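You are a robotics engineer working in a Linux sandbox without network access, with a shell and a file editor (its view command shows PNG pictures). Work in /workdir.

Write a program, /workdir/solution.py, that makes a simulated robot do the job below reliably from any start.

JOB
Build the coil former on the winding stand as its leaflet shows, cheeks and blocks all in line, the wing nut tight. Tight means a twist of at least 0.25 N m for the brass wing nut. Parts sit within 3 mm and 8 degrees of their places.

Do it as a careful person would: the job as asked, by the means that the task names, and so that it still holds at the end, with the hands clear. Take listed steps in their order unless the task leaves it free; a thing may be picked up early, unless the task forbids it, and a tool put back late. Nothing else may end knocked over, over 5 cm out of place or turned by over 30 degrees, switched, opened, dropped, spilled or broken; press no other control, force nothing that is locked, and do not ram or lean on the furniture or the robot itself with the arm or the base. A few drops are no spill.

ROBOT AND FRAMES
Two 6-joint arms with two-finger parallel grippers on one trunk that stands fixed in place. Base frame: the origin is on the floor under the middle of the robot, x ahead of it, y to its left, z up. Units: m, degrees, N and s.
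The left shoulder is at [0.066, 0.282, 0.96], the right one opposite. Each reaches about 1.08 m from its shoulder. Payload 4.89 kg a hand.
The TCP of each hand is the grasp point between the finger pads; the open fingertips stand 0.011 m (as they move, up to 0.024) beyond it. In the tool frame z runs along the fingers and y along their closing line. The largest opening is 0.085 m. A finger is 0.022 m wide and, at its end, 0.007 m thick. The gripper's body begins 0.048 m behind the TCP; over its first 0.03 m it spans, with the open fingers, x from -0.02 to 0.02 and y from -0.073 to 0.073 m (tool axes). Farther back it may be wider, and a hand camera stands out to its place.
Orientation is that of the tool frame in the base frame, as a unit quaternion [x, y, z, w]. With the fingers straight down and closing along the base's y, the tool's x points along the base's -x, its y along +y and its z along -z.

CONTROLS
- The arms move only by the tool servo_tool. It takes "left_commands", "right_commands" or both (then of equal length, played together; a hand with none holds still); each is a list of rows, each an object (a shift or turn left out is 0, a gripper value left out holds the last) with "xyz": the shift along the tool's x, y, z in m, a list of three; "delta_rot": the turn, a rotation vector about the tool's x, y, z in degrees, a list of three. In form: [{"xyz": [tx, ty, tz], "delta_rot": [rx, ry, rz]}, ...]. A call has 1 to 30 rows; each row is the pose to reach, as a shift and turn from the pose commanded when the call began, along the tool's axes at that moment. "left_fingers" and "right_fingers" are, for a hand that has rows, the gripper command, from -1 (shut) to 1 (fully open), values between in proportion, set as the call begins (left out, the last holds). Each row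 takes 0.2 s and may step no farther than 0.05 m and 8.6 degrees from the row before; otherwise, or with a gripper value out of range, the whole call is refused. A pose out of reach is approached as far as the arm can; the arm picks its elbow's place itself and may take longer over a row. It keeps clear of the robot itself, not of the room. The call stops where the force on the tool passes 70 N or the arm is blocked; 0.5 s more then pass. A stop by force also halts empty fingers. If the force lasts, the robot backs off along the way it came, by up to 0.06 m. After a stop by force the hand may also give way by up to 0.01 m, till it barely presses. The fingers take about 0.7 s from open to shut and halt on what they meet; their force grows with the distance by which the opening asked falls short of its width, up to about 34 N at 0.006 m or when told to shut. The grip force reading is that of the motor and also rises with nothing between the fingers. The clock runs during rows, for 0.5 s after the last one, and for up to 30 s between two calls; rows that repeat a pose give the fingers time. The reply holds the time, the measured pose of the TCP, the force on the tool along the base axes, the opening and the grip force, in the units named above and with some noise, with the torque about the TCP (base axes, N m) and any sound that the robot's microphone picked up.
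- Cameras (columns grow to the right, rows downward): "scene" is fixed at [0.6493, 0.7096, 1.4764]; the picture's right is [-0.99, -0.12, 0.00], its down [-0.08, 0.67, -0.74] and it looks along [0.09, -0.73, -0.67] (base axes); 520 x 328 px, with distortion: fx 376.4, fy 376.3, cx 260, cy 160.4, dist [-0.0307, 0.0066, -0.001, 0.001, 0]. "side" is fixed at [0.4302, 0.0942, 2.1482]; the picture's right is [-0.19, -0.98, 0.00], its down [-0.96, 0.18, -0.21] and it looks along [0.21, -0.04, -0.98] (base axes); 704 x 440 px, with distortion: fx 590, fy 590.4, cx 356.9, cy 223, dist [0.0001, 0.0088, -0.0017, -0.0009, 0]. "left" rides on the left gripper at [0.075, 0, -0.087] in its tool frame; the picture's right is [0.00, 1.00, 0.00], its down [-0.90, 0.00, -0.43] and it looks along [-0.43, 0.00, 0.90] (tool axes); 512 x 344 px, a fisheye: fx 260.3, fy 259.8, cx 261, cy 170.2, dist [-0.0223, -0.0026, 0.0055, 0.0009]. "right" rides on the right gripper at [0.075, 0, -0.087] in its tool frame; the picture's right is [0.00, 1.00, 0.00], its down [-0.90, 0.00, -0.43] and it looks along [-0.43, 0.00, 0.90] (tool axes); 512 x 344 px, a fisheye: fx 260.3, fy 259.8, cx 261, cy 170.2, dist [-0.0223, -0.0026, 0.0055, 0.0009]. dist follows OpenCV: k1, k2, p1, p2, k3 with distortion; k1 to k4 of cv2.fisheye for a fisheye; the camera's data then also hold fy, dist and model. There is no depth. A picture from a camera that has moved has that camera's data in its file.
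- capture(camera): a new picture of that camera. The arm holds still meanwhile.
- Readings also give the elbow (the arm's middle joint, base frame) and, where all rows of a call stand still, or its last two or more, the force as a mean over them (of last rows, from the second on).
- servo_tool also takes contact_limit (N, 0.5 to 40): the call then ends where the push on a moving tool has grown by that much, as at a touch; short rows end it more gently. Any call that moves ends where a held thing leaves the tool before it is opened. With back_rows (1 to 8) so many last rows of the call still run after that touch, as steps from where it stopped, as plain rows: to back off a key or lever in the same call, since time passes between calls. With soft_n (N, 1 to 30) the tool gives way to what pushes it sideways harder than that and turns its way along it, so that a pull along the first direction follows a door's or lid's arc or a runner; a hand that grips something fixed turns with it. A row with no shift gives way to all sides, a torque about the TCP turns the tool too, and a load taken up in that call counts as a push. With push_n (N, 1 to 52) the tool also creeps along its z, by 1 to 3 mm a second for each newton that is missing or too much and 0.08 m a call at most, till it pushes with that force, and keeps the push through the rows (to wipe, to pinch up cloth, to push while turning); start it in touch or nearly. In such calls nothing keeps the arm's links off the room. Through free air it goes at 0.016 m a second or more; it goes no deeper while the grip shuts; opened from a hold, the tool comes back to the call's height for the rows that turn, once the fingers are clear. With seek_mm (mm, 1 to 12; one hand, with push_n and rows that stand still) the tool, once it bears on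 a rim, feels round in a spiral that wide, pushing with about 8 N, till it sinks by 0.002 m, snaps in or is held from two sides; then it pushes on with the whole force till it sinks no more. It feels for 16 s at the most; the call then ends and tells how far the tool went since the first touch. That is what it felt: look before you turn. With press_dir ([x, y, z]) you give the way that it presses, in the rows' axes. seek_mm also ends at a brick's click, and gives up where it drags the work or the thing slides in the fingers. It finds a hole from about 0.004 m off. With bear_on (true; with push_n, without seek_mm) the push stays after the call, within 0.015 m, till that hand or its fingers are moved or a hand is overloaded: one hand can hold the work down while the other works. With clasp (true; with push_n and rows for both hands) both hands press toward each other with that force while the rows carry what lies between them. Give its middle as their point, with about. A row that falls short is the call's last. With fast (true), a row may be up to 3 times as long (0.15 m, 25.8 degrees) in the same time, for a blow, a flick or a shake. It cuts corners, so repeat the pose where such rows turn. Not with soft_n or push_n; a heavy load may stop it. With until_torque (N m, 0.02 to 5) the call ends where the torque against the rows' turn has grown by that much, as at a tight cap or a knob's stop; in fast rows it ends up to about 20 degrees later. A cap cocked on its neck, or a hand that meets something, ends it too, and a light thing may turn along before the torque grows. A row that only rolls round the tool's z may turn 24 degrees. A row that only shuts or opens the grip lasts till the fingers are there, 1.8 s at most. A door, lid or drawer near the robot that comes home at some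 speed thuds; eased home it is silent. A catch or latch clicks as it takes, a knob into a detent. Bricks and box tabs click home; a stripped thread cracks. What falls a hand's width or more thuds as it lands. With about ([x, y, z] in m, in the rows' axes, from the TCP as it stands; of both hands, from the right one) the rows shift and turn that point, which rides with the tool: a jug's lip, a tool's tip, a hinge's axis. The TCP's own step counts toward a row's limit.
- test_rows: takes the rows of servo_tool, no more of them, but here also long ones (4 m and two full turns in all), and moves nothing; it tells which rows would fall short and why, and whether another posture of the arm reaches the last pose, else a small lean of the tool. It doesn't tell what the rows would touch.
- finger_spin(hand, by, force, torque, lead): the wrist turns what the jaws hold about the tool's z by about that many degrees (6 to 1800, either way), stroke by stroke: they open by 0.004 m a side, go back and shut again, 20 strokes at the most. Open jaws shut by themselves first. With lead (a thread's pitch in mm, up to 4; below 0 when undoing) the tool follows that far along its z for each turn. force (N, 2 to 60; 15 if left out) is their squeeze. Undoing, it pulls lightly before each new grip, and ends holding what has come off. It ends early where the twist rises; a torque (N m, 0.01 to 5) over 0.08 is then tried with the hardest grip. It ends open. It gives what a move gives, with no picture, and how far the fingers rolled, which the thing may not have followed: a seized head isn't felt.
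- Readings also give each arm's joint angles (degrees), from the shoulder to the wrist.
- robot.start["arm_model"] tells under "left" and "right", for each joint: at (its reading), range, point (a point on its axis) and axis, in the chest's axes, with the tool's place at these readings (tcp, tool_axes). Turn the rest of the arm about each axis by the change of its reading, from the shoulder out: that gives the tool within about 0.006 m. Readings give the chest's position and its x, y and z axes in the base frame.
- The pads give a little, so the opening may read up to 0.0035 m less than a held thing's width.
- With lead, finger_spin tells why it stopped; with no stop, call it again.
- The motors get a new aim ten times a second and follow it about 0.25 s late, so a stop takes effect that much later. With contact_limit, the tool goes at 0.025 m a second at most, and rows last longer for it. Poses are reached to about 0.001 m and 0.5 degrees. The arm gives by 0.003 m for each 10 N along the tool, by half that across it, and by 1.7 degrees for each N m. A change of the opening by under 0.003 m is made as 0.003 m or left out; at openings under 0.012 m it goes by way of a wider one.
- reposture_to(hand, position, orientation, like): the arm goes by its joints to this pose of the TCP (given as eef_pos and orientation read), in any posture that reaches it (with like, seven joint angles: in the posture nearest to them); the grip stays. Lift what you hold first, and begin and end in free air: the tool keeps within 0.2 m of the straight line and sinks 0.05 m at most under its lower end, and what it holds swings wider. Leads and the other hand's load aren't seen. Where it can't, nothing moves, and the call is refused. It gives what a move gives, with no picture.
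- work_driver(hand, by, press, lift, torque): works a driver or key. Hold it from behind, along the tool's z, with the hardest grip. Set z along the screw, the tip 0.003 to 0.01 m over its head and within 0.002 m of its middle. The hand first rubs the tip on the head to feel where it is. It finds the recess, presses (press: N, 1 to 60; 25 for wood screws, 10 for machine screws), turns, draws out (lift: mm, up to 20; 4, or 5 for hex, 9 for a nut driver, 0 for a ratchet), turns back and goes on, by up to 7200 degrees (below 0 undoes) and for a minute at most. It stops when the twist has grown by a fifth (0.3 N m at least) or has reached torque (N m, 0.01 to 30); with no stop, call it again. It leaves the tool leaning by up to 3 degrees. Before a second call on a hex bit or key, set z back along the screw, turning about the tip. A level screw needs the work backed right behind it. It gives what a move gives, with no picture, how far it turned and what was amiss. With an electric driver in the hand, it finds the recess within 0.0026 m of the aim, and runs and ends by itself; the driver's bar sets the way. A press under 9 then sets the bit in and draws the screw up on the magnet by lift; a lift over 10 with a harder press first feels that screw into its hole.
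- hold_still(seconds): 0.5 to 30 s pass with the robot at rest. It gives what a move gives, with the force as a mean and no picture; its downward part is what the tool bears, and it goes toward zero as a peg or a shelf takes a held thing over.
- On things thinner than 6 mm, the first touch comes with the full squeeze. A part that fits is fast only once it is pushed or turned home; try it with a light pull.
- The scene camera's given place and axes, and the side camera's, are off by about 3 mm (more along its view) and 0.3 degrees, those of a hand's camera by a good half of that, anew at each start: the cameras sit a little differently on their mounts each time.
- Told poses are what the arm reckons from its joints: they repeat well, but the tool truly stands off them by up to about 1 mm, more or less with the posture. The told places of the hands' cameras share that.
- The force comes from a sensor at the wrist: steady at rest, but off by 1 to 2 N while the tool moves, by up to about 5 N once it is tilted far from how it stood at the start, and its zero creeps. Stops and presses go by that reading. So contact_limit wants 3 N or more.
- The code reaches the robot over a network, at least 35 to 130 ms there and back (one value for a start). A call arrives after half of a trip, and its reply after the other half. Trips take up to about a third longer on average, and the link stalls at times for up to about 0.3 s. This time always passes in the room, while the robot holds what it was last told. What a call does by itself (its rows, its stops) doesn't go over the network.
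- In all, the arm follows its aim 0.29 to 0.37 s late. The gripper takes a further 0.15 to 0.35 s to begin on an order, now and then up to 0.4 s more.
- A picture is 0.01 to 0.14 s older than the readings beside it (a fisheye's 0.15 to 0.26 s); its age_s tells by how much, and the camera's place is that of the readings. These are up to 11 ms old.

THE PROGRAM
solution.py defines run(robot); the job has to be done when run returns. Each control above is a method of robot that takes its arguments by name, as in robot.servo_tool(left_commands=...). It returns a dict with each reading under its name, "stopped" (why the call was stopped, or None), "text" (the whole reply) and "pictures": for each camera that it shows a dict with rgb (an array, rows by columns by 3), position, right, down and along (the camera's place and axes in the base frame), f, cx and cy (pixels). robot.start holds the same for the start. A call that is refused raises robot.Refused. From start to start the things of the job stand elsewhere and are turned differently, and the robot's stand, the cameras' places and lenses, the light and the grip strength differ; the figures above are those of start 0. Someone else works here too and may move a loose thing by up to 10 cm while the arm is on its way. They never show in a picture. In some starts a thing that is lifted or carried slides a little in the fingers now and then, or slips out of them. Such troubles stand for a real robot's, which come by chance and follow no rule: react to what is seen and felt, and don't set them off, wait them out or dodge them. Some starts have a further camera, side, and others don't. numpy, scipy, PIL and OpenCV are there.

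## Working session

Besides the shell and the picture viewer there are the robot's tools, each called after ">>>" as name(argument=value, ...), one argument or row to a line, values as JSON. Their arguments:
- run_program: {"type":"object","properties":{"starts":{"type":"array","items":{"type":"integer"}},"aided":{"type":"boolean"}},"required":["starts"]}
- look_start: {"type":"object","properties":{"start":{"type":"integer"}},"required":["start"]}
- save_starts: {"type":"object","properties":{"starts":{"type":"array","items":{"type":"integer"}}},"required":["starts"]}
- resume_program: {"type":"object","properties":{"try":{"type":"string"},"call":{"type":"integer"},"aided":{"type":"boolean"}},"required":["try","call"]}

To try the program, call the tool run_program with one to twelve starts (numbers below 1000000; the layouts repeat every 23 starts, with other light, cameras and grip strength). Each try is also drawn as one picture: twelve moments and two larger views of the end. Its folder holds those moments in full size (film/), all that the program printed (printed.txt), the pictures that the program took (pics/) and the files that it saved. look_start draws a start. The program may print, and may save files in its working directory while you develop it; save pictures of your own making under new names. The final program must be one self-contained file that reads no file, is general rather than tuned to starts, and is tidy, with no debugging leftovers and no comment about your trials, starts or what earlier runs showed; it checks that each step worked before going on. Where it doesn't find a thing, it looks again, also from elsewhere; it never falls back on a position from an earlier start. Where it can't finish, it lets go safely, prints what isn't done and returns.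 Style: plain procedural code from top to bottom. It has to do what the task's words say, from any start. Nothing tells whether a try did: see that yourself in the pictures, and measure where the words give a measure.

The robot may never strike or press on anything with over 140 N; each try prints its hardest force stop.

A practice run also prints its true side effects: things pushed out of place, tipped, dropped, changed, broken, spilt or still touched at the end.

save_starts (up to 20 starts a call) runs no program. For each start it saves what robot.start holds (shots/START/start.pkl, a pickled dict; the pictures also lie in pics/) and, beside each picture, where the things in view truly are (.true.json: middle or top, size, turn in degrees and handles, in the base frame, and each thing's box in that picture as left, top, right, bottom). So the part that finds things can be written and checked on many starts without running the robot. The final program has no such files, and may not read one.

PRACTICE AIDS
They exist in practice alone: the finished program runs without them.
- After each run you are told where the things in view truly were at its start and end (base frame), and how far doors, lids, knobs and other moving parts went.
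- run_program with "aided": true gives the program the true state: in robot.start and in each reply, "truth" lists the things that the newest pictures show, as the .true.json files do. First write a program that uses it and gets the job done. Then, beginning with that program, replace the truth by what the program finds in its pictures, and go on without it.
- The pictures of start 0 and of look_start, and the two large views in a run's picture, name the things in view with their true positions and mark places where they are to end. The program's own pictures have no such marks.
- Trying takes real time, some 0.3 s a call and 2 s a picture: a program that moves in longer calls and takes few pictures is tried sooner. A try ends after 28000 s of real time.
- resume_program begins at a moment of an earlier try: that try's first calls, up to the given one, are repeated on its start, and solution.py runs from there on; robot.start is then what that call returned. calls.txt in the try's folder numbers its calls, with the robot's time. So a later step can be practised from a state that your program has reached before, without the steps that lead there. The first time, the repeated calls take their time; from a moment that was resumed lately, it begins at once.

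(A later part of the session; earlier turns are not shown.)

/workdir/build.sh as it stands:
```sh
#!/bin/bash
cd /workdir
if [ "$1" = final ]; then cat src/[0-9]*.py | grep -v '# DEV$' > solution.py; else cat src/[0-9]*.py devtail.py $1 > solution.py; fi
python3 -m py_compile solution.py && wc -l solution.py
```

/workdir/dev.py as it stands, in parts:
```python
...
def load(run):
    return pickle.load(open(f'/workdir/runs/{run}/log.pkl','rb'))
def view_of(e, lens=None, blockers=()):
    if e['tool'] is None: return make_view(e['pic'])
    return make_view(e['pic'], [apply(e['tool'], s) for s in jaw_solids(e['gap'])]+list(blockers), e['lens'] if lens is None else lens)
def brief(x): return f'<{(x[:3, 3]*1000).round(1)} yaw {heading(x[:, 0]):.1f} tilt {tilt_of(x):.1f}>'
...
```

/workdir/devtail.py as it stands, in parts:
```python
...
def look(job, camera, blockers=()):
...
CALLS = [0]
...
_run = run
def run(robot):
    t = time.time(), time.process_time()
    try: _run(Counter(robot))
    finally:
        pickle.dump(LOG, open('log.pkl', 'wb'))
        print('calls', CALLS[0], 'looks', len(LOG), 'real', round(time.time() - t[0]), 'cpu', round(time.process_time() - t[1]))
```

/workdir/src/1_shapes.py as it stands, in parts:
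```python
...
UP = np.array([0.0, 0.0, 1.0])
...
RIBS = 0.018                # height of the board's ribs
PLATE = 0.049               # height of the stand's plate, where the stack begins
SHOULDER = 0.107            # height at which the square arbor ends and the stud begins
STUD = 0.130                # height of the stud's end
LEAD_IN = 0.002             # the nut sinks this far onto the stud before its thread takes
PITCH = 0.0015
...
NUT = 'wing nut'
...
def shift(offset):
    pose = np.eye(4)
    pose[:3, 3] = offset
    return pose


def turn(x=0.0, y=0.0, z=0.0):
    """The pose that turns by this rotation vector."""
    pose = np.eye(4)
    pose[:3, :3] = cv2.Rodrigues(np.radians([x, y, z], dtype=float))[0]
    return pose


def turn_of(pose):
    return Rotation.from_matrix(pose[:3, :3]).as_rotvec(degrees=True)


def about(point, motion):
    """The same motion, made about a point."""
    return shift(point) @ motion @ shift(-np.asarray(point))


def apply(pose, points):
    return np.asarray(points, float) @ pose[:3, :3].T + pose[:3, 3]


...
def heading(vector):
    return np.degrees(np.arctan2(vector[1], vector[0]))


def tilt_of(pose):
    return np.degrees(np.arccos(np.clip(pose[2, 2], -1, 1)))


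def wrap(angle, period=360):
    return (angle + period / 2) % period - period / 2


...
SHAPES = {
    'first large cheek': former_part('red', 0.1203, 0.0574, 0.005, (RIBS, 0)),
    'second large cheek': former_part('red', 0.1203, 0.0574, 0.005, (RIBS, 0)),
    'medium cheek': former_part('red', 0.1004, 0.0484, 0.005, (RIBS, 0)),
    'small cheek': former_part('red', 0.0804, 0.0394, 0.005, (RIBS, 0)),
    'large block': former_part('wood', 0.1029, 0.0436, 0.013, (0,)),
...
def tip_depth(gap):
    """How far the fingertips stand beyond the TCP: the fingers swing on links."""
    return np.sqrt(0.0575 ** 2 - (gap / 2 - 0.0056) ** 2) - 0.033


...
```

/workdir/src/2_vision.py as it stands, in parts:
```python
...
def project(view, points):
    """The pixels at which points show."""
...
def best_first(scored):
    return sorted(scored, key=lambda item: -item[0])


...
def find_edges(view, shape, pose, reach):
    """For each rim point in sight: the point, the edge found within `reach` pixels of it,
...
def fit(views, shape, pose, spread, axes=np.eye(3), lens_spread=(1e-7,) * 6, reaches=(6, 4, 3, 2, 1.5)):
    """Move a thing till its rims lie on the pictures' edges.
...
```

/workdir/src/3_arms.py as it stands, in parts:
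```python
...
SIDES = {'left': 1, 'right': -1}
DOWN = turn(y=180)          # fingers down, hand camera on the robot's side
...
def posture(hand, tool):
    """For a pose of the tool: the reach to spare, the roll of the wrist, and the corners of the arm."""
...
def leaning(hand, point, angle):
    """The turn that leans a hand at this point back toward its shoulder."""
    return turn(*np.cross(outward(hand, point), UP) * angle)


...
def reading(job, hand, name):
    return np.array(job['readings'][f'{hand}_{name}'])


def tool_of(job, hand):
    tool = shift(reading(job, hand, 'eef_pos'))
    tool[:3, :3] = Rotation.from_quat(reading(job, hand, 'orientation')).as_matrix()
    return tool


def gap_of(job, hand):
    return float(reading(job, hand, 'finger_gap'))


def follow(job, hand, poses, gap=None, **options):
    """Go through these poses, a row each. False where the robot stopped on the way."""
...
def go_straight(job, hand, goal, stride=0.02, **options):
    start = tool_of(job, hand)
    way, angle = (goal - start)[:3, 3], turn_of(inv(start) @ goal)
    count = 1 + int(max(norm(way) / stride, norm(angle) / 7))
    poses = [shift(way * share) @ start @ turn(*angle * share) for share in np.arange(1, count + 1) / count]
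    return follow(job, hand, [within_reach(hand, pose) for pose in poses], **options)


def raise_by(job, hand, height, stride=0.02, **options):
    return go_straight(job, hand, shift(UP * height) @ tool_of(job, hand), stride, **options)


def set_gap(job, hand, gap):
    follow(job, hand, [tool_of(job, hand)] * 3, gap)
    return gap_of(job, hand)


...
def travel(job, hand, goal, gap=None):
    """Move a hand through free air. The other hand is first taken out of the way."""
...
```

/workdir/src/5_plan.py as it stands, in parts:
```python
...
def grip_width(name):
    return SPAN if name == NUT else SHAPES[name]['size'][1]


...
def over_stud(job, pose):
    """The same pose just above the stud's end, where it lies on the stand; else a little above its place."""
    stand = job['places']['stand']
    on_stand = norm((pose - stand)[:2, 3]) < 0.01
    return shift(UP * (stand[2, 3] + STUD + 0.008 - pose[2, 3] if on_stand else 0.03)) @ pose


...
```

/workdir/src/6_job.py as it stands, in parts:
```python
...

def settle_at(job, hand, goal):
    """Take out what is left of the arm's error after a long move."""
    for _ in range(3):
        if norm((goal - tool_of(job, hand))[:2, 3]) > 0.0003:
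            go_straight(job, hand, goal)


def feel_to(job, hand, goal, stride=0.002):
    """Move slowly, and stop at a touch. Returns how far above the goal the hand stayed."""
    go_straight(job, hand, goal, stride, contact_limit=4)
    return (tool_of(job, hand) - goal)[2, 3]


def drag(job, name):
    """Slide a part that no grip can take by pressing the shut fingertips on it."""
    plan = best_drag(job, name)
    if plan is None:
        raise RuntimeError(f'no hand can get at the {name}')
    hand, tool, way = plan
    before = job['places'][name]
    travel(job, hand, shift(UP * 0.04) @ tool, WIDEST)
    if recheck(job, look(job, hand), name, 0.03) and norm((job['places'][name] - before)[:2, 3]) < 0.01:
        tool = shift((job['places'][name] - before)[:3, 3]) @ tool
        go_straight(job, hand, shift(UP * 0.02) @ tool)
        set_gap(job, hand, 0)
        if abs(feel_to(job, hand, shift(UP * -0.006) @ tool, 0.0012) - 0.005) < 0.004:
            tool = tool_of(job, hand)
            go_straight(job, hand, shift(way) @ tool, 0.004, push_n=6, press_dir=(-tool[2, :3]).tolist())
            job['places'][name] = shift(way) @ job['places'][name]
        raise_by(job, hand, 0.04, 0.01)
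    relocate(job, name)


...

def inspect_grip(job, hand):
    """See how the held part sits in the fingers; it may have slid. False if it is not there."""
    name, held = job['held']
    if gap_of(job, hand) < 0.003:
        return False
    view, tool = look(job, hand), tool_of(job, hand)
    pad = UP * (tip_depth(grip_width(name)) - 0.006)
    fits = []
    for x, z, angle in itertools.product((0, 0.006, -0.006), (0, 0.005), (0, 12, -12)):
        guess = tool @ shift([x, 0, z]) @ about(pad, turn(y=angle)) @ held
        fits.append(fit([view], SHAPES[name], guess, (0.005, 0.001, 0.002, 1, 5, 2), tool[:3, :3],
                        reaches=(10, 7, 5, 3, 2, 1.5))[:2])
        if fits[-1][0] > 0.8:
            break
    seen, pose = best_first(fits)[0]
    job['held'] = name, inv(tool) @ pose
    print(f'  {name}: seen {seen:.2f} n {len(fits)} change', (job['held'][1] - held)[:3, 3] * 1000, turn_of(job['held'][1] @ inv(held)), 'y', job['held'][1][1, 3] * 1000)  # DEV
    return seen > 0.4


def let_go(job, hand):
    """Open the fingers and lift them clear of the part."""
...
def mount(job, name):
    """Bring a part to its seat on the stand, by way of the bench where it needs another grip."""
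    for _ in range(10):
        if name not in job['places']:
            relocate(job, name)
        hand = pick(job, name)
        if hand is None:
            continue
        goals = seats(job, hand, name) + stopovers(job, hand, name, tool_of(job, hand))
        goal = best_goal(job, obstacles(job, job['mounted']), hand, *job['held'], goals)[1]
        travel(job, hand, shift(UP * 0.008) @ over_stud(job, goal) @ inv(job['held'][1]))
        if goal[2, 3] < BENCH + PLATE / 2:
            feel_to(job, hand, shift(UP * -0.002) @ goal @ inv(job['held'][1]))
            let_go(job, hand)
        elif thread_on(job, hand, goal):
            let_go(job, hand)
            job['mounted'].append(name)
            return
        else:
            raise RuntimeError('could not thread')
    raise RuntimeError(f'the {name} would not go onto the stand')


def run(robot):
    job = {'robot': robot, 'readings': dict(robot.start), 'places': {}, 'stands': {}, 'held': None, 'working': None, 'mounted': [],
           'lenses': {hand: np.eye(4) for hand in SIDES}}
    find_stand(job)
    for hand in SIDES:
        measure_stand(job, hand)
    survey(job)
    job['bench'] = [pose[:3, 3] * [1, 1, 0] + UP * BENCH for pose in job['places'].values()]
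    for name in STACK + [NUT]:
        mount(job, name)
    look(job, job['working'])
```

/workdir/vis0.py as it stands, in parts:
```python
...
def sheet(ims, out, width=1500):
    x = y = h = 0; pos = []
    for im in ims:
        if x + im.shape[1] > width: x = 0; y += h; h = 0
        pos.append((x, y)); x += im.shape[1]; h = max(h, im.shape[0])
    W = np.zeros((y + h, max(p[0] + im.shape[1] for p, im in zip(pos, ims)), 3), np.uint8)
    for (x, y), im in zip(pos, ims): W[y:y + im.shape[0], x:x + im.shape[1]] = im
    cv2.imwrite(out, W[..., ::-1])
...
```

```bash
cd /workdir && grep -n "" runs/011_start0/trace.txt | sed -n '20,400p' | cut -c1-260 | grep -v "look\|recheck\|set_gap\|feel_to" | sed -n '1,48p;95,140p'
```

```text
20:survey() @40 -> None
21:best_grip(first large cheek) @40 -> [left, <[680.7 173.  766.2] yaw -177.6 tilt 140.0>, 0.0751]
24:best_grip(first large cheek) @42 -> [left, <[678.7 173.  766.4] yaw -177.5 tilt 140.0>, 0.0751]
25:   [call 44] t 84.2 left 9 [0.6789, 0.1733, 0.7662] F [1.2, 0.0, -0.2] T [0.05, 0.14, 0.0] gap 0.0751 0.1 j7 8.0 
27:   [call 45] t 86.5 left 3 [0.6789, 0.1732, 0.7664] F [1.4, 0.1, -0.4] T [0.04, 0.18, 0.01] gap 0.0581 33.9 j7 8.0 
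29:pick(first large cheek) @46 -> left
31:inspect_grip(left) @48 -> True
32:   [call 49] t 94.0 left 1 [0.8495, 0.0152, 0.8832] F [-0.7, 1.5, 0.1] T [-0.03, -0.09, 0.07] gap 0.0581 34.1 j7 101.4 
33:   [call 50] t 94.9 left 1 [0.8494, 0.0139, 0.884] F [-0.7, 1.0, -0.6] T [-0.06, -0.1, 0.07] gap 0.0581 33.8 j7 100.8 
34:   [call 51] t 95.8 left 1 [0.8495, 0.0153, 0.8841] F [-0.8, 1.1, -0.5] T [-0.03, -0.1, 0.06] gap 0.0581 33.4 j7 101.4 
35:   [call 52] t 96.7 left 1 [0.8495, 0.0154, 0.8838] F [-0.5, 1.0, -0.5] T [-0.04, -0.08, 0.04] gap 0.0581 33.8 j7 101.5 
36:   [call 53] t 103.4 left 30 [0.8495, 0.0144, 0.8478] F [-0.5, 1.6, -0.2] T [-0.07, -0.08, 0.06] gap 0.0581 33.7 j7 100.9 
37:   [call 54] t 110.1 left 30 [0.8499, 0.0145, 0.8124] F [-0.4, 1.1, 0.1] T [0.01, -0.06, 0.06] gap 0.0581 33.5 j7 101.5 
38:   [call 55] t 112.6 left 9 [0.8492, 0.0145, 0.8003] F [-0.5, 1.2, -0.1] T [-0.03, -0.08, 0.04] gap 0.0581 33.6 j7 101.5 
40:   [call 56] t 114.3 left 6 [0.8497, 0.0146, 0.7984] F [-0.7, 0.9, 0.8] T [0.04, -0.1, 0.06] gap 0.0581 33.9 j7 100.9 stopped in row 6 (left hand): the force on the tool changed by as much as was asked; the commanded pose now lies on the row's line, as far 
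42:thread_on(left) @56 -> True
43:   [call 57] t 116.0 left 3 [0.8497, 0.0145, 0.7984] F [-0.6, 1.1, 0.4] T [-0.02, -0.09, 0.05] gap 0.0721 0.0 j7 100.9 
45:mount(first large cheek) @58 -> None
46:best_grip(large block) @58 -> [right, <[ 775.9 -121.2  756.1] yaw 179.1 tilt 150.0>, 0.0614]
49:best_grip(large block) @61 -> [right, <[ 775.2 -127.8  756.3] yaw 179.7 tilt 150.0>, 0.0614]
50:   [call 63] t 131.2 right 9 [0.7755, -0.1271, 0.7562] F [0.4, -0.8, 1.4] T [0.09, -0.01, -0.09] gap 0.0612 0.2 j7 9.0 
52:   [call 64] t 133.4 right 3 [0.7755, -0.1272, 0.7562] F [0.2, -0.8, 1.5] T [0.08, -0.04, -0.09] gap 0.0439 33.5 j7 9.0 
54:pick(large block) @65 -> right
56:inspect_grip(right) @67 -> True
57:   [call 68] t 141.0 right 1 [0.8498, 0.0021, 0.8914] F [-0.2, -0.3, -0.7] T [0.03, -0.01, 0.0] gap 0.0439 33.2 j7 103.1 
58:   [call 69] t 141.9 right 1 [0.85, 0.0032, 0.8921] F [-0.2, -0.2, -0.8] T [0.04, -0.02, 0.0] gap 0.0439 32.7 j7 103.2 
59:   [call 70] t 142.8 right 1 [0.8502, 0.0022, 0.8921] F [-0.3, -0.3, -1.0] T [0.07, -0.02, 0.01] gap 0.0439 33.1 j7 103.2 
60:   [call 71] t 143.7 right 1 [0.85, 0.0035, 0.8918] F [-0.1, -0.7, -0.7] T [0.11, -0.01, 0.01] gap 0.0439 33.3 j7 102.6 
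61:   [call 72] t 150.4 right 30 [0.8498, 0.0027, 0.8564] F [0.4, 0.1, -1.1] T [0.04, 0.02, 0.04] gap 0.0439 33.3 j7 103.2 
62:   [call 73] t 157.1 right 30 [0.8499, 0.0028, 0.82] F [0.2, 2.9, 0.2] T [0.07, 0.01, 0.0] gap 0.0439 32.9 j7 102.6 
63:   [call 74] t 158.8 right 5 [0.8495, 0.0027, 0.8143] F [0.1, 3.6, 0.4] T [0.05, 0.01, 0.06] gap 0.0439 33.2 j7 103.2 
65:   [call 75] t 160.8 right 7 [0.8499, 0.0028, 0.8113] F [-0.5, 0.7, 0.2] T [-0.02, -0.04, 0.0] gap 0.0439 33.5 j7 103.1 stopped in row 7 (right hand): the force on the tool changed by as much as was asked; the commanded pose now lies on the row's line, as f
67:thread_on(right) @75 -> True
68:   [call 76] t 162.5 right 3 [0.8499, 0.0018, 0.8111] F [-0.4, 0.1, -0.5] T [0.02, -0.04, -0.01] gap 0.0585 0.0 j7 103.1 
70:mount(large block) @77 -> None
71:best_grip(second large cheek) @77 -> [left, <[823.9 291.  766.6] yaw -179.4 tilt 150.0>, 0.0751]
74:best_grip(second large cheek) @80 -> [left, <[823.5 289.3 766.5] yaw -179.5 tilt 150.0>, 0.0751]
75:   [call 82] t 177.2 left 9 [0.8236, 0.2895, 0.7663] F [-0.2, -0.1, -0.1] T [0.0, -0.04, 0.02] gap 0.0751 0.1 j7 0.2 
77:   [call 83] t 179.5 left 3 [0.8236, 0.2896, 0.7663] F [-0.3, -0.3, -0.1] T [0.02, -0.08, 0.02] gap 0.0581 33.9 j7 0.2 
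79:pick(second large cheek) @84 -> left
81:inspect_grip(left) @86 -> True
82:   [call 87] t 186.9 left 1 [0.851, 0.014, 0.8845] F [-0.2, 1.0, 0.1] T [-0.02, -0.04, 0.05] gap 0.0581 33.3 j7 -78.2 
83:   [call 88] t 187.8 left 1 [0.8498, 0.0137, 0.8842] F [-0.6, 1.2, 0.1] T [-0.05, -0.08, 0.07] gap 0.0581 33.7 j7 -78.2 
84:   [call 89] t 188.7 left 1 [0.85, 0.0126, 0.8849] F [-0.6, 1.3, 0.0] T [-0.08, -0.07, 0.06] gap 0.0581 33.5 j7 -78.1 
85:   [call 90] t 189.8 left 1 [0.8507, 0.0132, 0.8847] F [-0.5, 1.0, -0.4] T [-0.06, -0.06, 0.05] gap 0.0581 33.2 j7 -78.1 
86:   [call 91] t 196.5 left 30 [0.8501, 0.0135, 0.8496] F [-0.4, 0.9, 0.3] T [0.0, -0.09, 0.05] gap 0.0581 33.9 j7 -78.2 
87:   [call 92] t 197.8 left 25 [0.8501, 0.0134, 0.8484] F [-0.5, 2.0, -0.5] T [-0.07, -0.05, 0.04] gap 0.0581 33.9 j7 -78.1 stopped in row 3 (left hand): the force on the tool changed by as much as was asked; the commanded pose now lies on the row's line, as 
89:   [call 93] t 200.6 left 30 [0.8502, 0.0133, 0.8384] F [-0.5, 1.3, -0.5] T [-0.04, -0.1, 0.06] gap 0.0581 33.8 j7 -78.1 stopped in row 11 (left hand): the force on the tool changed by as much as was asked; the commanded pose now lies on the row's line, as 
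160:mount(medium cheek) @142 -> None
161:best_grip(small block) @142 -> [right, <[933.3 -92.1 757.8] yaw -146.7 tilt 150.0>, 0.0436]
164:best_grip(small block) @145 -> [right, <[933.2 -92.2 757.7] yaw -146.6 tilt 150.0>, 0.0436]
165:   [call 147] t 327.9 right 9 [0.9336, -0.0922, 0.758] F [-0.8, 0.5, -0.8] T [-0.04, -0.14, -0.04] gap 0.0435 0.0 j7 -21.0 
167:   [call 148] t 329.8 right 3 [0.9336, -0.0921, 0.758] F [-0.9, 0.6, -0.9] T [-0.05, -0.15, -0.05] gap 0.0258 33.8 j7 -21.0 
169:pick(small block) @149 -> right
171:inspect_grip(right) @151 -> True
172:   [call 152] t 336.3 right 1 [0.8515, 0.001, 0.8933] F [0.0, -0.2, -1.1] T [0.08, 0.0, 0.01] gap 0.0258 33.8 j7 -76.8 
173:   [call 153] t 337.2 right 1 [0.8507, 0.0018, 0.8946] F [-0.2, -0.1, -0.8] T [0.06, -0.01, 0.0] gap 0.0258 33.6 j7 -76.8 
174:   [call 154] t 338.1 right 1 [0.8507, 0.0007, 0.8944] F [-0.2, -0.2, -0.7] T [0.06, -0.01, 0.0] gap 0.0258 33.9 j7 -76.9 
175:   [call 155] t 339.0 right 1 [0.8513, 0.002, 0.8938] F [0.0, -0.2, -0.4] T [0.02, 0.0, 0.03] gap 0.0258 34.2 j7 -76.7 
176:   [call 156] t 345.4 right 30 [0.8509, 0.0021, 0.8643] F [0.1, 0.8, 0.4] T [0.0, 0.0, 0.02] gap 0.0258 34.1 j7 -76.7 stopped in row 29 (right hand): the force on the tool changed by as much as was asked; the commanded pose now lies on the row's line, as f
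178:   [call 157] t 346.8 right 16 [0.8508, 0.002, 0.8643] F [-0.1, 0.4, 0.4] T [0.05, 0.01, 0.02] gap 0.0258 33.4 j7 -76.7 stopped in row 4 (right hand): the force on the tool changed by as much as was asked; the commanded pose now lies on the row's line, as 
180:   [call 158] t 349.3 right 9 [0.8509, 0.0009, 0.897] F [0.0, 0.2, -1.3] T [0.05, 0.01, 0.01] gap 0.0258 33.9 j7 -76.8 
182:inspect_grip(right) @159 -> True
183:   [call 160] t 350.3 right 1 [0.8509, 0.0008, 0.895] F [-0.2, -0.2, -1.0] T [0.07, -0.02, 0.0] gap 0.0258 34.1 j7 -76.8 
184:   [call 161] t 353.4 right 30 [0.8513, 0.0011, 0.8827] F [-0.4, 0.8, -1.1] T [0.06, -0.05, -0.01] gap 0.0258 33.6 j7 -76.7 stopped in row 13 (right hand): the force on the tool changed by as much as was asked; the commanded pose now lies on the row's line
186:   [call 162] t 356.6 right 30 [0.8506, 0.0012, 0.8711] F [0.0, 0.3, -0.8] T [0.11, 0.01, 0.02] gap 0.0258 33.0 j7 -76.8 stopped in row 13 (right hand): the force on the tool changed by as much as was asked; the commanded pose now lies on the row's line, a
188:   [call 163] t 358.7 right 7 [0.8506, -0.0004, 0.8981] F [-0.2, 0.0, -0.9] T [0.05, -0.01, 0.01] gap 0.0258 33.8 j7 -76.3 
190:inspect_grip(right) @164 -> True
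191:   [call 165] t 359.8 right 1 [0.8506, 0.0008, 0.8948] F [0.0, -0.3, -0.7] T [0.06, 0.01, 0.02] gap 0.0258 33.6 j7 -76.8 
192:   [call 166] t 360.7 right 1 [0.8507, 0.0008, 0.8949] F [0.2, -0.3, -1.0] T [0.09, 0.04, 0.02] gap 0.0258 34.0 j7 -76.8 
193:   [call 167] t 366.9 right 30 [0.851, 0.0018, 0.8653] F [-0.1, 0.9, 0.3] T [0.05, 0.01, 0.02] gap 0.0258 33.7 j7 -76.7 stopped in row 28 (right hand): the force on the tool changed by as much as was asked; the commanded pose now lies on the row's line, as
195:   [call 168] t 368.2 right 17 [0.851, 0.0014, 0.8655] F [0.0, 0.9, -0.3] T [0.07, 0.02, 0.03] gap 0.0258 34.5 j7 -76.8 stopped in row 3 (right hand): the force on the tool changed by as much as was asked; the commanded pose now lies on the row's line, as 
197:   [call 169] t 370.8 right 9 [0.8503, -0.0001, 0.8979] F [0.1, -0.3, -1.5] T [0.12, 0.01, 0.02] gap 0.0258 33.7 j7 -76.9 
198:thread_on(right) @169 -> False
```

```bash
cd /workdir && cat > t_hand.py <<'E'
exec(open('dev.py').read())
L=load(sys.argv[1]); print({h:brief(p) for h,p in L[-1]['stands'].items()}); ims=[]
for h in SIDES:
    l=[e['lens'] for e in L if e['camera']==h][-1]; print(h,l[:3,3]*1000,turn_of(l))
seen=set()
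for i,e in enumerate(L):
    if 'inspect_grip' in e['who'] and (e['held'][0] not in seen or len(sys.argv)>2):
        n,held=e['held']; seen.add(n); v=view_of(e); im=cv2.resize(e['pic']['rgb'][90:344,110:410],None,fx=2,fy=2,interpolation=cv2.INTER_CUBIC)
        for sh,p,c in((SHAPES['stand'],e['stands'][e['camera']],(0,255,255)),(SHAPES[n],e['tool']@held,(0,255,0))):
            for q in project(v,find_edges(v,sh,p,1.5)[0]): cv2.circle(im,tuple(np.round((q-[110,90]+.5)*2-.5).astype(int).tolist()),0,c,-1)
        cv2.putText(im,f"{i} {e['camera']} {n}",(3,14),0,.5,(255,255,0)); ims.append(im)
sheet(ims,'v/a.png',1800)
E
python3 t_hand.py 011_start0
```

```text
{'left': '<[850.1   9.  730.3] yaw 89.9 tilt 0.1>', 'right': '<[850.5   9.3 730.3] yaw 90.3 tilt 0.1>'}
left [ 0.53 -2.01 -1.36] [-0.34  0.04  0.13]
right [ 1.19  0.03 -1.35] [-0.38 -0.12  0.05]
```

View /workdir/v/a.png

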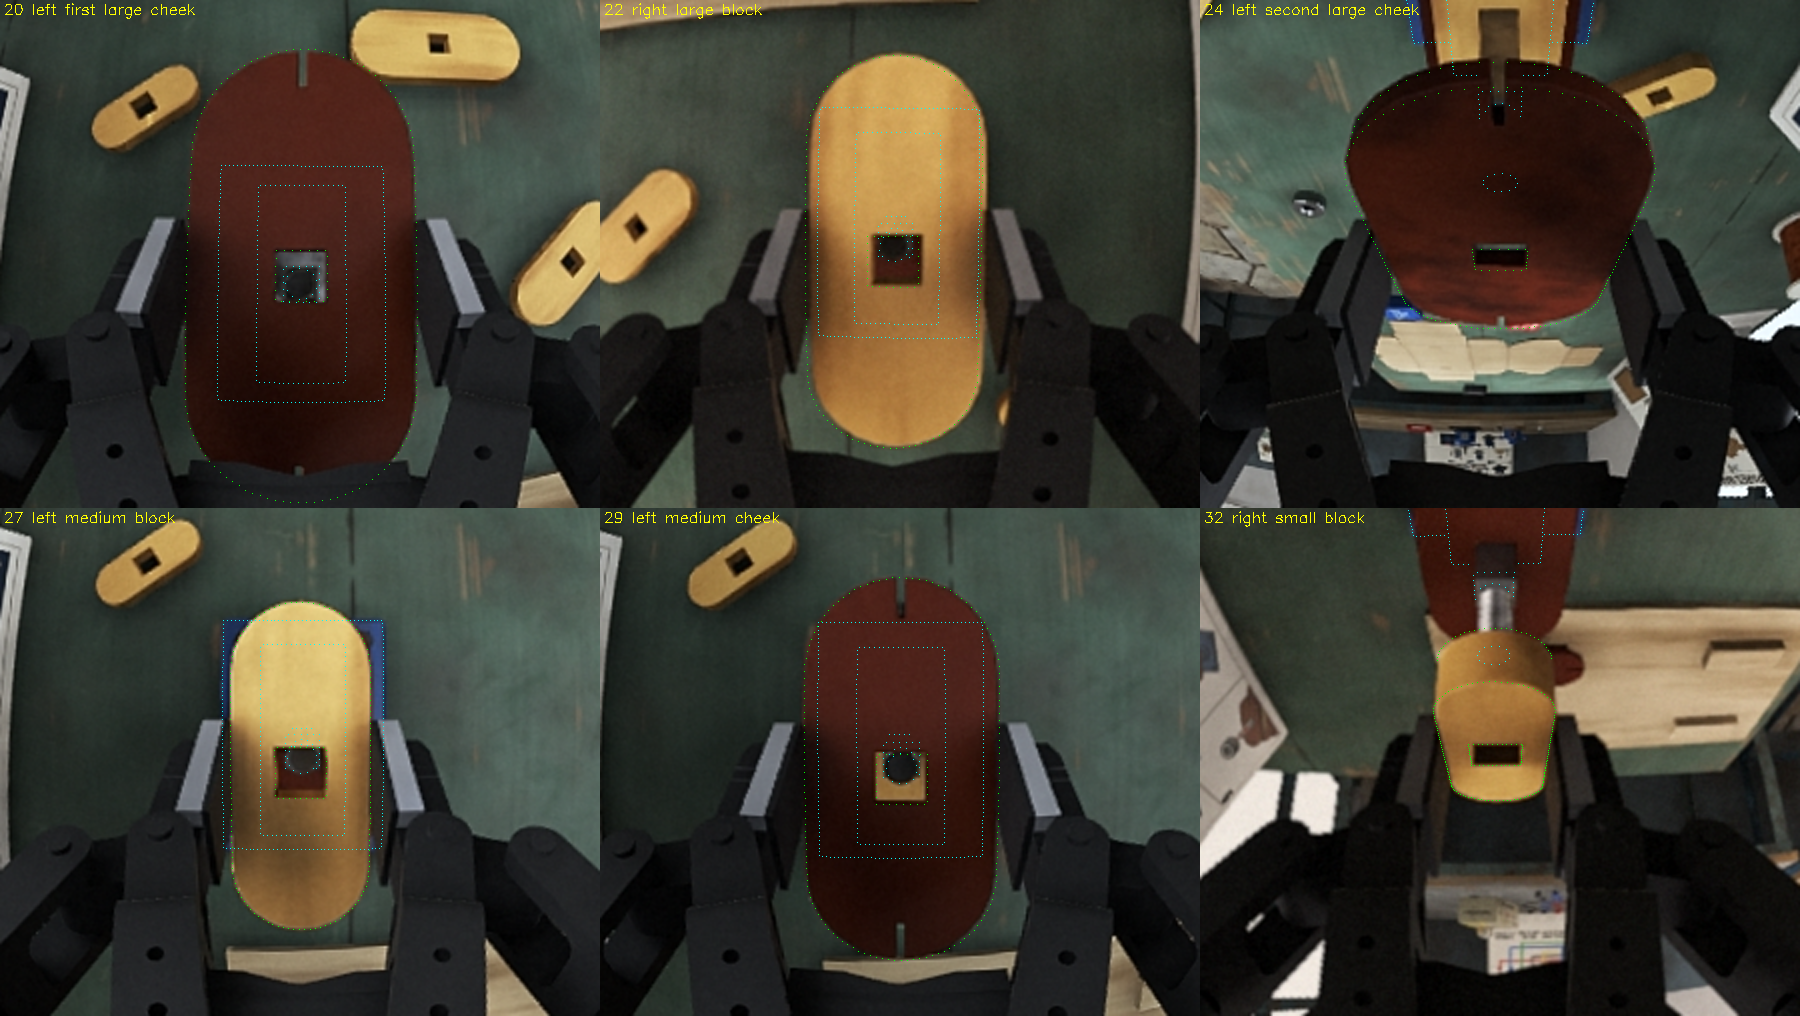

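```bash
cd /workdir && sed -i 's/^PLATE = 0.049  /PLATE = 0.0495 /' src/1_shapes.py && python3 - <<'E'
import re
s=open('/workdir/src/6_job.py').read()
def rep(name,new):
    global s
    m=re.search(r'^def '+name+r'\(.*?(?=^def |\Z)',s,re.S|re.M); s=s[:m.start()]+new+s[m.end():]
rep('settle_at','')
rep('feel_to','''def feel_to(job, hand, goal, stride=0.002, beyond=0.0, limit=4):
    """Move slowly to a goal and so far below it, and stop at a touch. Returns how far above the goal that was."""
    go_straight(job, hand, shift(UP * -beyond) @ goal, stride, contact_limit=limit)
    return (tool_of(job, hand) - goal)[2, 3]


''')
s=s.replace("abs(feel_to(job, hand, shift(UP * -0.006) @ tool, 0.0012) - 0.005) < 0.004","abs(feel_to(job, hand, tool, 0.0012, 0.006)) < 0.004")
s=s.replace("feel_to(job, hand, shift(UP * -0.002) @ goal @ inv(job['held'][1]))","feel_to(job, hand, goal @ inv(job['held'][1]), beyond=0.003)")
rep('inspect_grip','''def inspect_grip(job, hand):
    """See how the held part sits in the fingers: as high as it was taken, unless it has slid. False if it is gone."""
    name, held = job['held']
    if gap_of(job, hand) < 0.003:
        return False
    view, tool = look(job, hand), tool_of(job, hand)
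    seen, pose, _ = fit([view], SHAPES[name], tool @ held, (0.003, 0.003, 0.00005, 0.5, 0.5, 2))
    first = seen  # DEV
    if seen < 0.75:
        pad = UP * (tip_depth(grip_width(name)) - 0.006)
        guesses = [tool @ shift([x, 0, z]) @ about(pad, turn(y=angle)) @ held
                   for x, z, angle in itertools.product((0, 0.007, -0.007), (0, 0.005), (0, 14, -14))]
        fits = [fit([view], SHAPES[name], guess, (0.005, 0.001, 0.003, 1, 5, 2), tool[:3, :3],
                    reaches=(12, 8, 6, 4, 3, 2, 1.5))[:2] for guess in guesses]
        seen, pose = best_first(fits + [(seen + 0.08, pose)])[0]
    job['held'] = name, inv(tool) @ pose
    print(f'  {name} {hand} lean {np.degrees(np.arcsin(-tool[2, 0])):.0f}: seen {first:.2f} {seen:.2f} change', (job['held'][1] - held)[:3, 3] * 1000, turn_of(job['held'][1] @ inv(held)), 'y', job['held'][1][1:2, 3] * 1000)  # DEV
    return seen > 0.4


''')
rep('thread_on','''def lower_onto_seat(job, hand, seat):
    """Slide the held part down the arbor, giving way to its chamfers. True once it lies on its seat."""
    goal, hover = seat @ inv(job['held'][1]), over_stud(job, seat) @ inv(job['held'][1])
    go_straight(job, hand, shift(UP * -0.003) @ hover)
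    free, short = reading(job, hand, 'force'), [np.inf, np.inf]
    while len(short) < 10:
        short.append(feel_to(job, hand, goal, 0.0012, 0.004, 7))
        print('    stop', (tool_of(job, hand) - seat @ inv(job['held'][1]))[:3, 3] * 1000, reading(job, hand, 'force') - free, bool(job['readings']['stopped']))  # DEV
        if short[-1] < (0.001 if job['held'][0] == NUT else 0.0025):
            return True
        if short[-1] > short[-3] - 0.0005:
            break
        aside = (tool_of(job, hand) - goal)[:3, 3] + 0.0002 * (reading(job, hand, 'force') - free)
        goal = shift(np.clip(aside, -0.001, 0.001) * [1, 1, 0]) @ goal
        go_straight(job, hand, shift(UP * (short[-1] + 0.0005)) @ goal)
    raise_by(job, hand, (hover - tool_of(job, hand))[2, 3], 0.004)
    return False


def thread_on(job, hand, seat):
    for _ in range(3):
        if not inspect_grip(job, hand):
            return False
        if lower_onto_seat(job, hand, seat):
            return True
    return False


''')
i=s.index('def run(')
open('/workdir/src/6_job.py','w').write(s[:i])
open('/workdir/src/8_run.py','w').write(s[i:].replace("    look(job, job['working'])\n","    tighten(job)\n"))
E
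cat > src/7_nut.py <<'E'
# ---------------------------------------------------------------- the wing nut

FORK = 0.029                # opening at which the fingers drive the wings without clamping the boss
SLACK = 42                  # the wings trail the fingers by this angle
STROKE_END = 115


def fork_pose(job, hand, height):
    """The pose that straddles a nut at this height on the stand; it leans no more than the reach demands."""
    wings = apply(job['stands'][hand], UP * (height + 0.016))
    upright = shift(wings + UP * (tip_depth(FORK) - 0.01)) @ DOWN
    poses = [about(wings, leaning(hand, wings, lean)) @ upright for lean in range(20)]
    return next((pose for pose in poses if posture(hand, pose)[0] > 0.006), poses[-1])


def rolled(hand, tool, roll):
    return tool @ turn(z=roll - posture(hand, tool)[1])


def roll_to(job, hand, fork, roll, stride, **options):
    start = posture(hand, tool_of(job, hand))[1]
    rolls = np.linspace(start, roll, 2 + int(abs(roll - start) / stride))[1:]
    return follow(job, hand, [rolled(hand, fork, angle) for angle in rolls], **options)


def tighten(job):
    hand = max(job['stands'], key=lambda hand: tilt_of(fork_pose(job, hand, STUD)) + (hand == job['working']))
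    height = STUD - LEAD_IN
    fork = fork_pose(job, hand, height)
    wings = posture(hand, fork)[1] + heading((inv(fork) @ job['places'][NUT])[:, 0])
    wings = wrap(wings + 80, 180) - 80
    travel(job, hand, shift(UP * 0.035) @ rolled(hand, fork, wings), 0.068)
    look(job, hand)
    feel_to(job, hand, rolled(hand, fork, wings), 0.003)
    for stroke in range(18):
        fork = fork_pose(job, hand, height)
        set_gap(job, hand, FORK)
        if not roll_to(job, hand, fork, STROKE_END, 20 if height > 0.1205 else 2, until_torque=0.15):
            for _ in range(6):
                follow(job, hand, [tool_of(job, hand) @ turn(z=1)] * 3)
                if reading(job, hand, 'ft_torque')[2] > 0.45:
                    break
            return
        height -= PITCH * (STROKE_END - SLACK - wings) / 360
        print('stroke', stroke, height)
        wings = STROKE_END - SLACK - 180
        roll_to(job, hand, fork, STROKE_END - 10, 20)
        set_gap(job, hand, 0.068)
        roll_to(job, hand, fork, wings, 20)


E
cat >> devtail.py <<'E'
_mount = mount
def mount(job, name):
    def dump(tag): pickle.dump({k: v for k, v in job.items() if k not in ('robot', 'readings')}, open(f'job_{CALLS[0]}.pkl', 'wb'))
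    dump(0); _mount(job, name); dump(1)
E
./build.sh
```

```text
1183 solution.py
```

>>> run_program(
  starts=[0],
  aided=true,
)

```text
start 0: the program ran to its end; ended at 597 s after 246 calls; force stops 0; side effects: cf nut is still touched; picture: runs/012_start0/film.png
truly, at the start (base frame, m): large former cheek middle [0.828, 0.29, 0.75], turned 1.0 degrees; large former block middle [0.769, -0.127, 0.736], turned 180.0 degrees; large former cheek middle [0.673, 0.173, 0.75], turned 3.0 degrees; medium former block middle [0.697, 0.002, 0.736], turned 42.0 degrees; medium former cheek middle [0.669, 0.283, 0.75], turned 5.0 degrees; small former block middle [0.94, -0.088, 0.736], turned -147.0 degrees; small former cheek middle [0.833, 0.18, 0.75], turned 7.0 degrees; steel clamp collar middle [0.695, -0.225, 0.735], turned -35.0 degrees; brass wing nut middle [0.81, -0.296, 0.742], turned -75.0 degrees; blue bearing carton middle [0.73, -0.47, 0.738], turned -82.0 degrees
truly, at the end (base frame, m): large former cheek middle [0.85, 0.01, 0.782], turned -90.0 degrees; large former block middle [0.85, 0.01, 0.791], turned 90.0 degrees; large former cheek middle [0.85, 0.01, 0.8], turned 90.0 degrees; medium former block middle [0.85, 0.01, 0.809], turned -90.0 degrees; medium former cheek middle [0.85, 0.01, 0.818], turned 90.0 degrees; small former block middle [0.85, 0.009, 0.827], turned -90.0 degrees; small former cheek middle [0.85, 0.01, 0.836], turned 90.0 degrees; steel clamp collar middle [0.85, 0.01, 0.844], turned -24.0 degrees; brass wing nut middle [0.85, 0.01, 0.863], turned 176.0 degrees; ribbed parts board middle [0.751, 0.231, 0.739], turned -87.0 degrees; coil former leaflet middle [1.133, 0.092, 0.863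], turned -93.0 degrees; white wire spool middle [1.15, -0.28, 0.763], turned -90.0 degrees
truly, parts that move: brown spares mailer left inner wall turns from 90 (shut) to 0 (open) degrees: -0 at the start, -0 to -0 on the way, -0 at the end; brown spares mailer left wall top turns from 90 (shut) to 0 (open) degrees: -0 at the start, -0 to -0 on the way, -0 at the end; brown spares mailer left outer wall turns from 90 (shut) to 0 (open) degrees: -0 at the start, -0 to -0 on the way, -0 at the end; brown spares mailer left front ear turns from 90 (shut) to 0 (open) degrees: -0 at the start, -0 to -0 on the way, -0 at the end; brown spares mailer left back ear turns from 90 (shut) to 0 (open) degrees: 0 at the start, 0 to 0 on the way, 0 at the end
  first large cheek left lean 39: seen 0.72 0.86 change [1.2 0.1 0.1] [-0.6  0.5  0.4] y [0.5]
    stop [-0.3 -0.3 -0.8] [ 0.  -1.2  1. ] True
  large block right lean -30: seen 0.96 0.96 change [ 0.3 -0.4  0.2] [-0.2 -0.1  0.2] y [-0.6]
    stop [-0.3  0.2 51.1] [ 0.4 -0.2 -0.4] True
    stop [-0.7 -0.  -0. ] [-5.4 -1.8  0.4] True
  second large cheek left lean -30: seen 0.95 0.95 change [-0.1 -0.1 -0. ] [-0.1 -0.1  0.1] y [0.2]
    stop [-0.6 -0.3  1.2] [-0.8 -0.4  1.3] True
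  medium block left lean -30: seen 0.96 0.96 change [ 0.3 -0.   0.1] [ 0.1 -0.1 -0.1] y [-0.5]
    stop [-0.5 -0.8  0.7] [ 0.7 -2.5  0.4] True
  medium cheek left lean -30: seen 0.93 0.93 change [0.2 0.1 0.1] [ 0.1  0.3 -0.1] y [0.]
    stop [-0.2 -0.4  1.3] [ 0.2 -0.9  0.7] True
  small block right lean 10: seen 0.82 0.82 change [-0.9  0.5  0.2] [-0.  -0.4 -0.3] y [0.1]
    stop [-0.2  0.1  0.3] [-0.6 -0.6  0.8] True
  small cheek left lean -20: seen 0.89 0.89 change [-0.1 -0.3 -0. ] [ 0.2 -0.  -0.5] y [0.1]
    stop [-0.4 -0.5  0.8] [ 0.1 -0.1  0.6] True
  collar left lean -30: seen 0.84 0.84 change [0.  0.6 0. ] [ 0. -0.  0.] y [-0.2]
    stop [ 0.4 -0.1  0.8] [ 0.4 -0.2  0.8] True
  wing nut right lean -78: seen 0.66 0.74 change [-0. -0. -0.] [ 0.5  0.2 -0.2] y [-0.1]
    stop [-0.4 -1.2  0.9] [ 0.3 -0.1  0.6] True
stroke 0 0.1277358346197171
stroke 1 0.1269858346197171
stroke 2 0.1262358346197171
stroke 3 0.1254858346197171
stroke 4 0.1247358346197171
stroke 5 0.1239858346197171
stroke 6 0.1232358346197171
stroke 7 0.1224858346197171
stroke 8 0.1217358346197171
stroke 9 0.1209858346197171
stroke 10 0.1202358346197171
stroke 11 0.1194858346197171
calls 246 looks 41 real 456 cpu 24
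```

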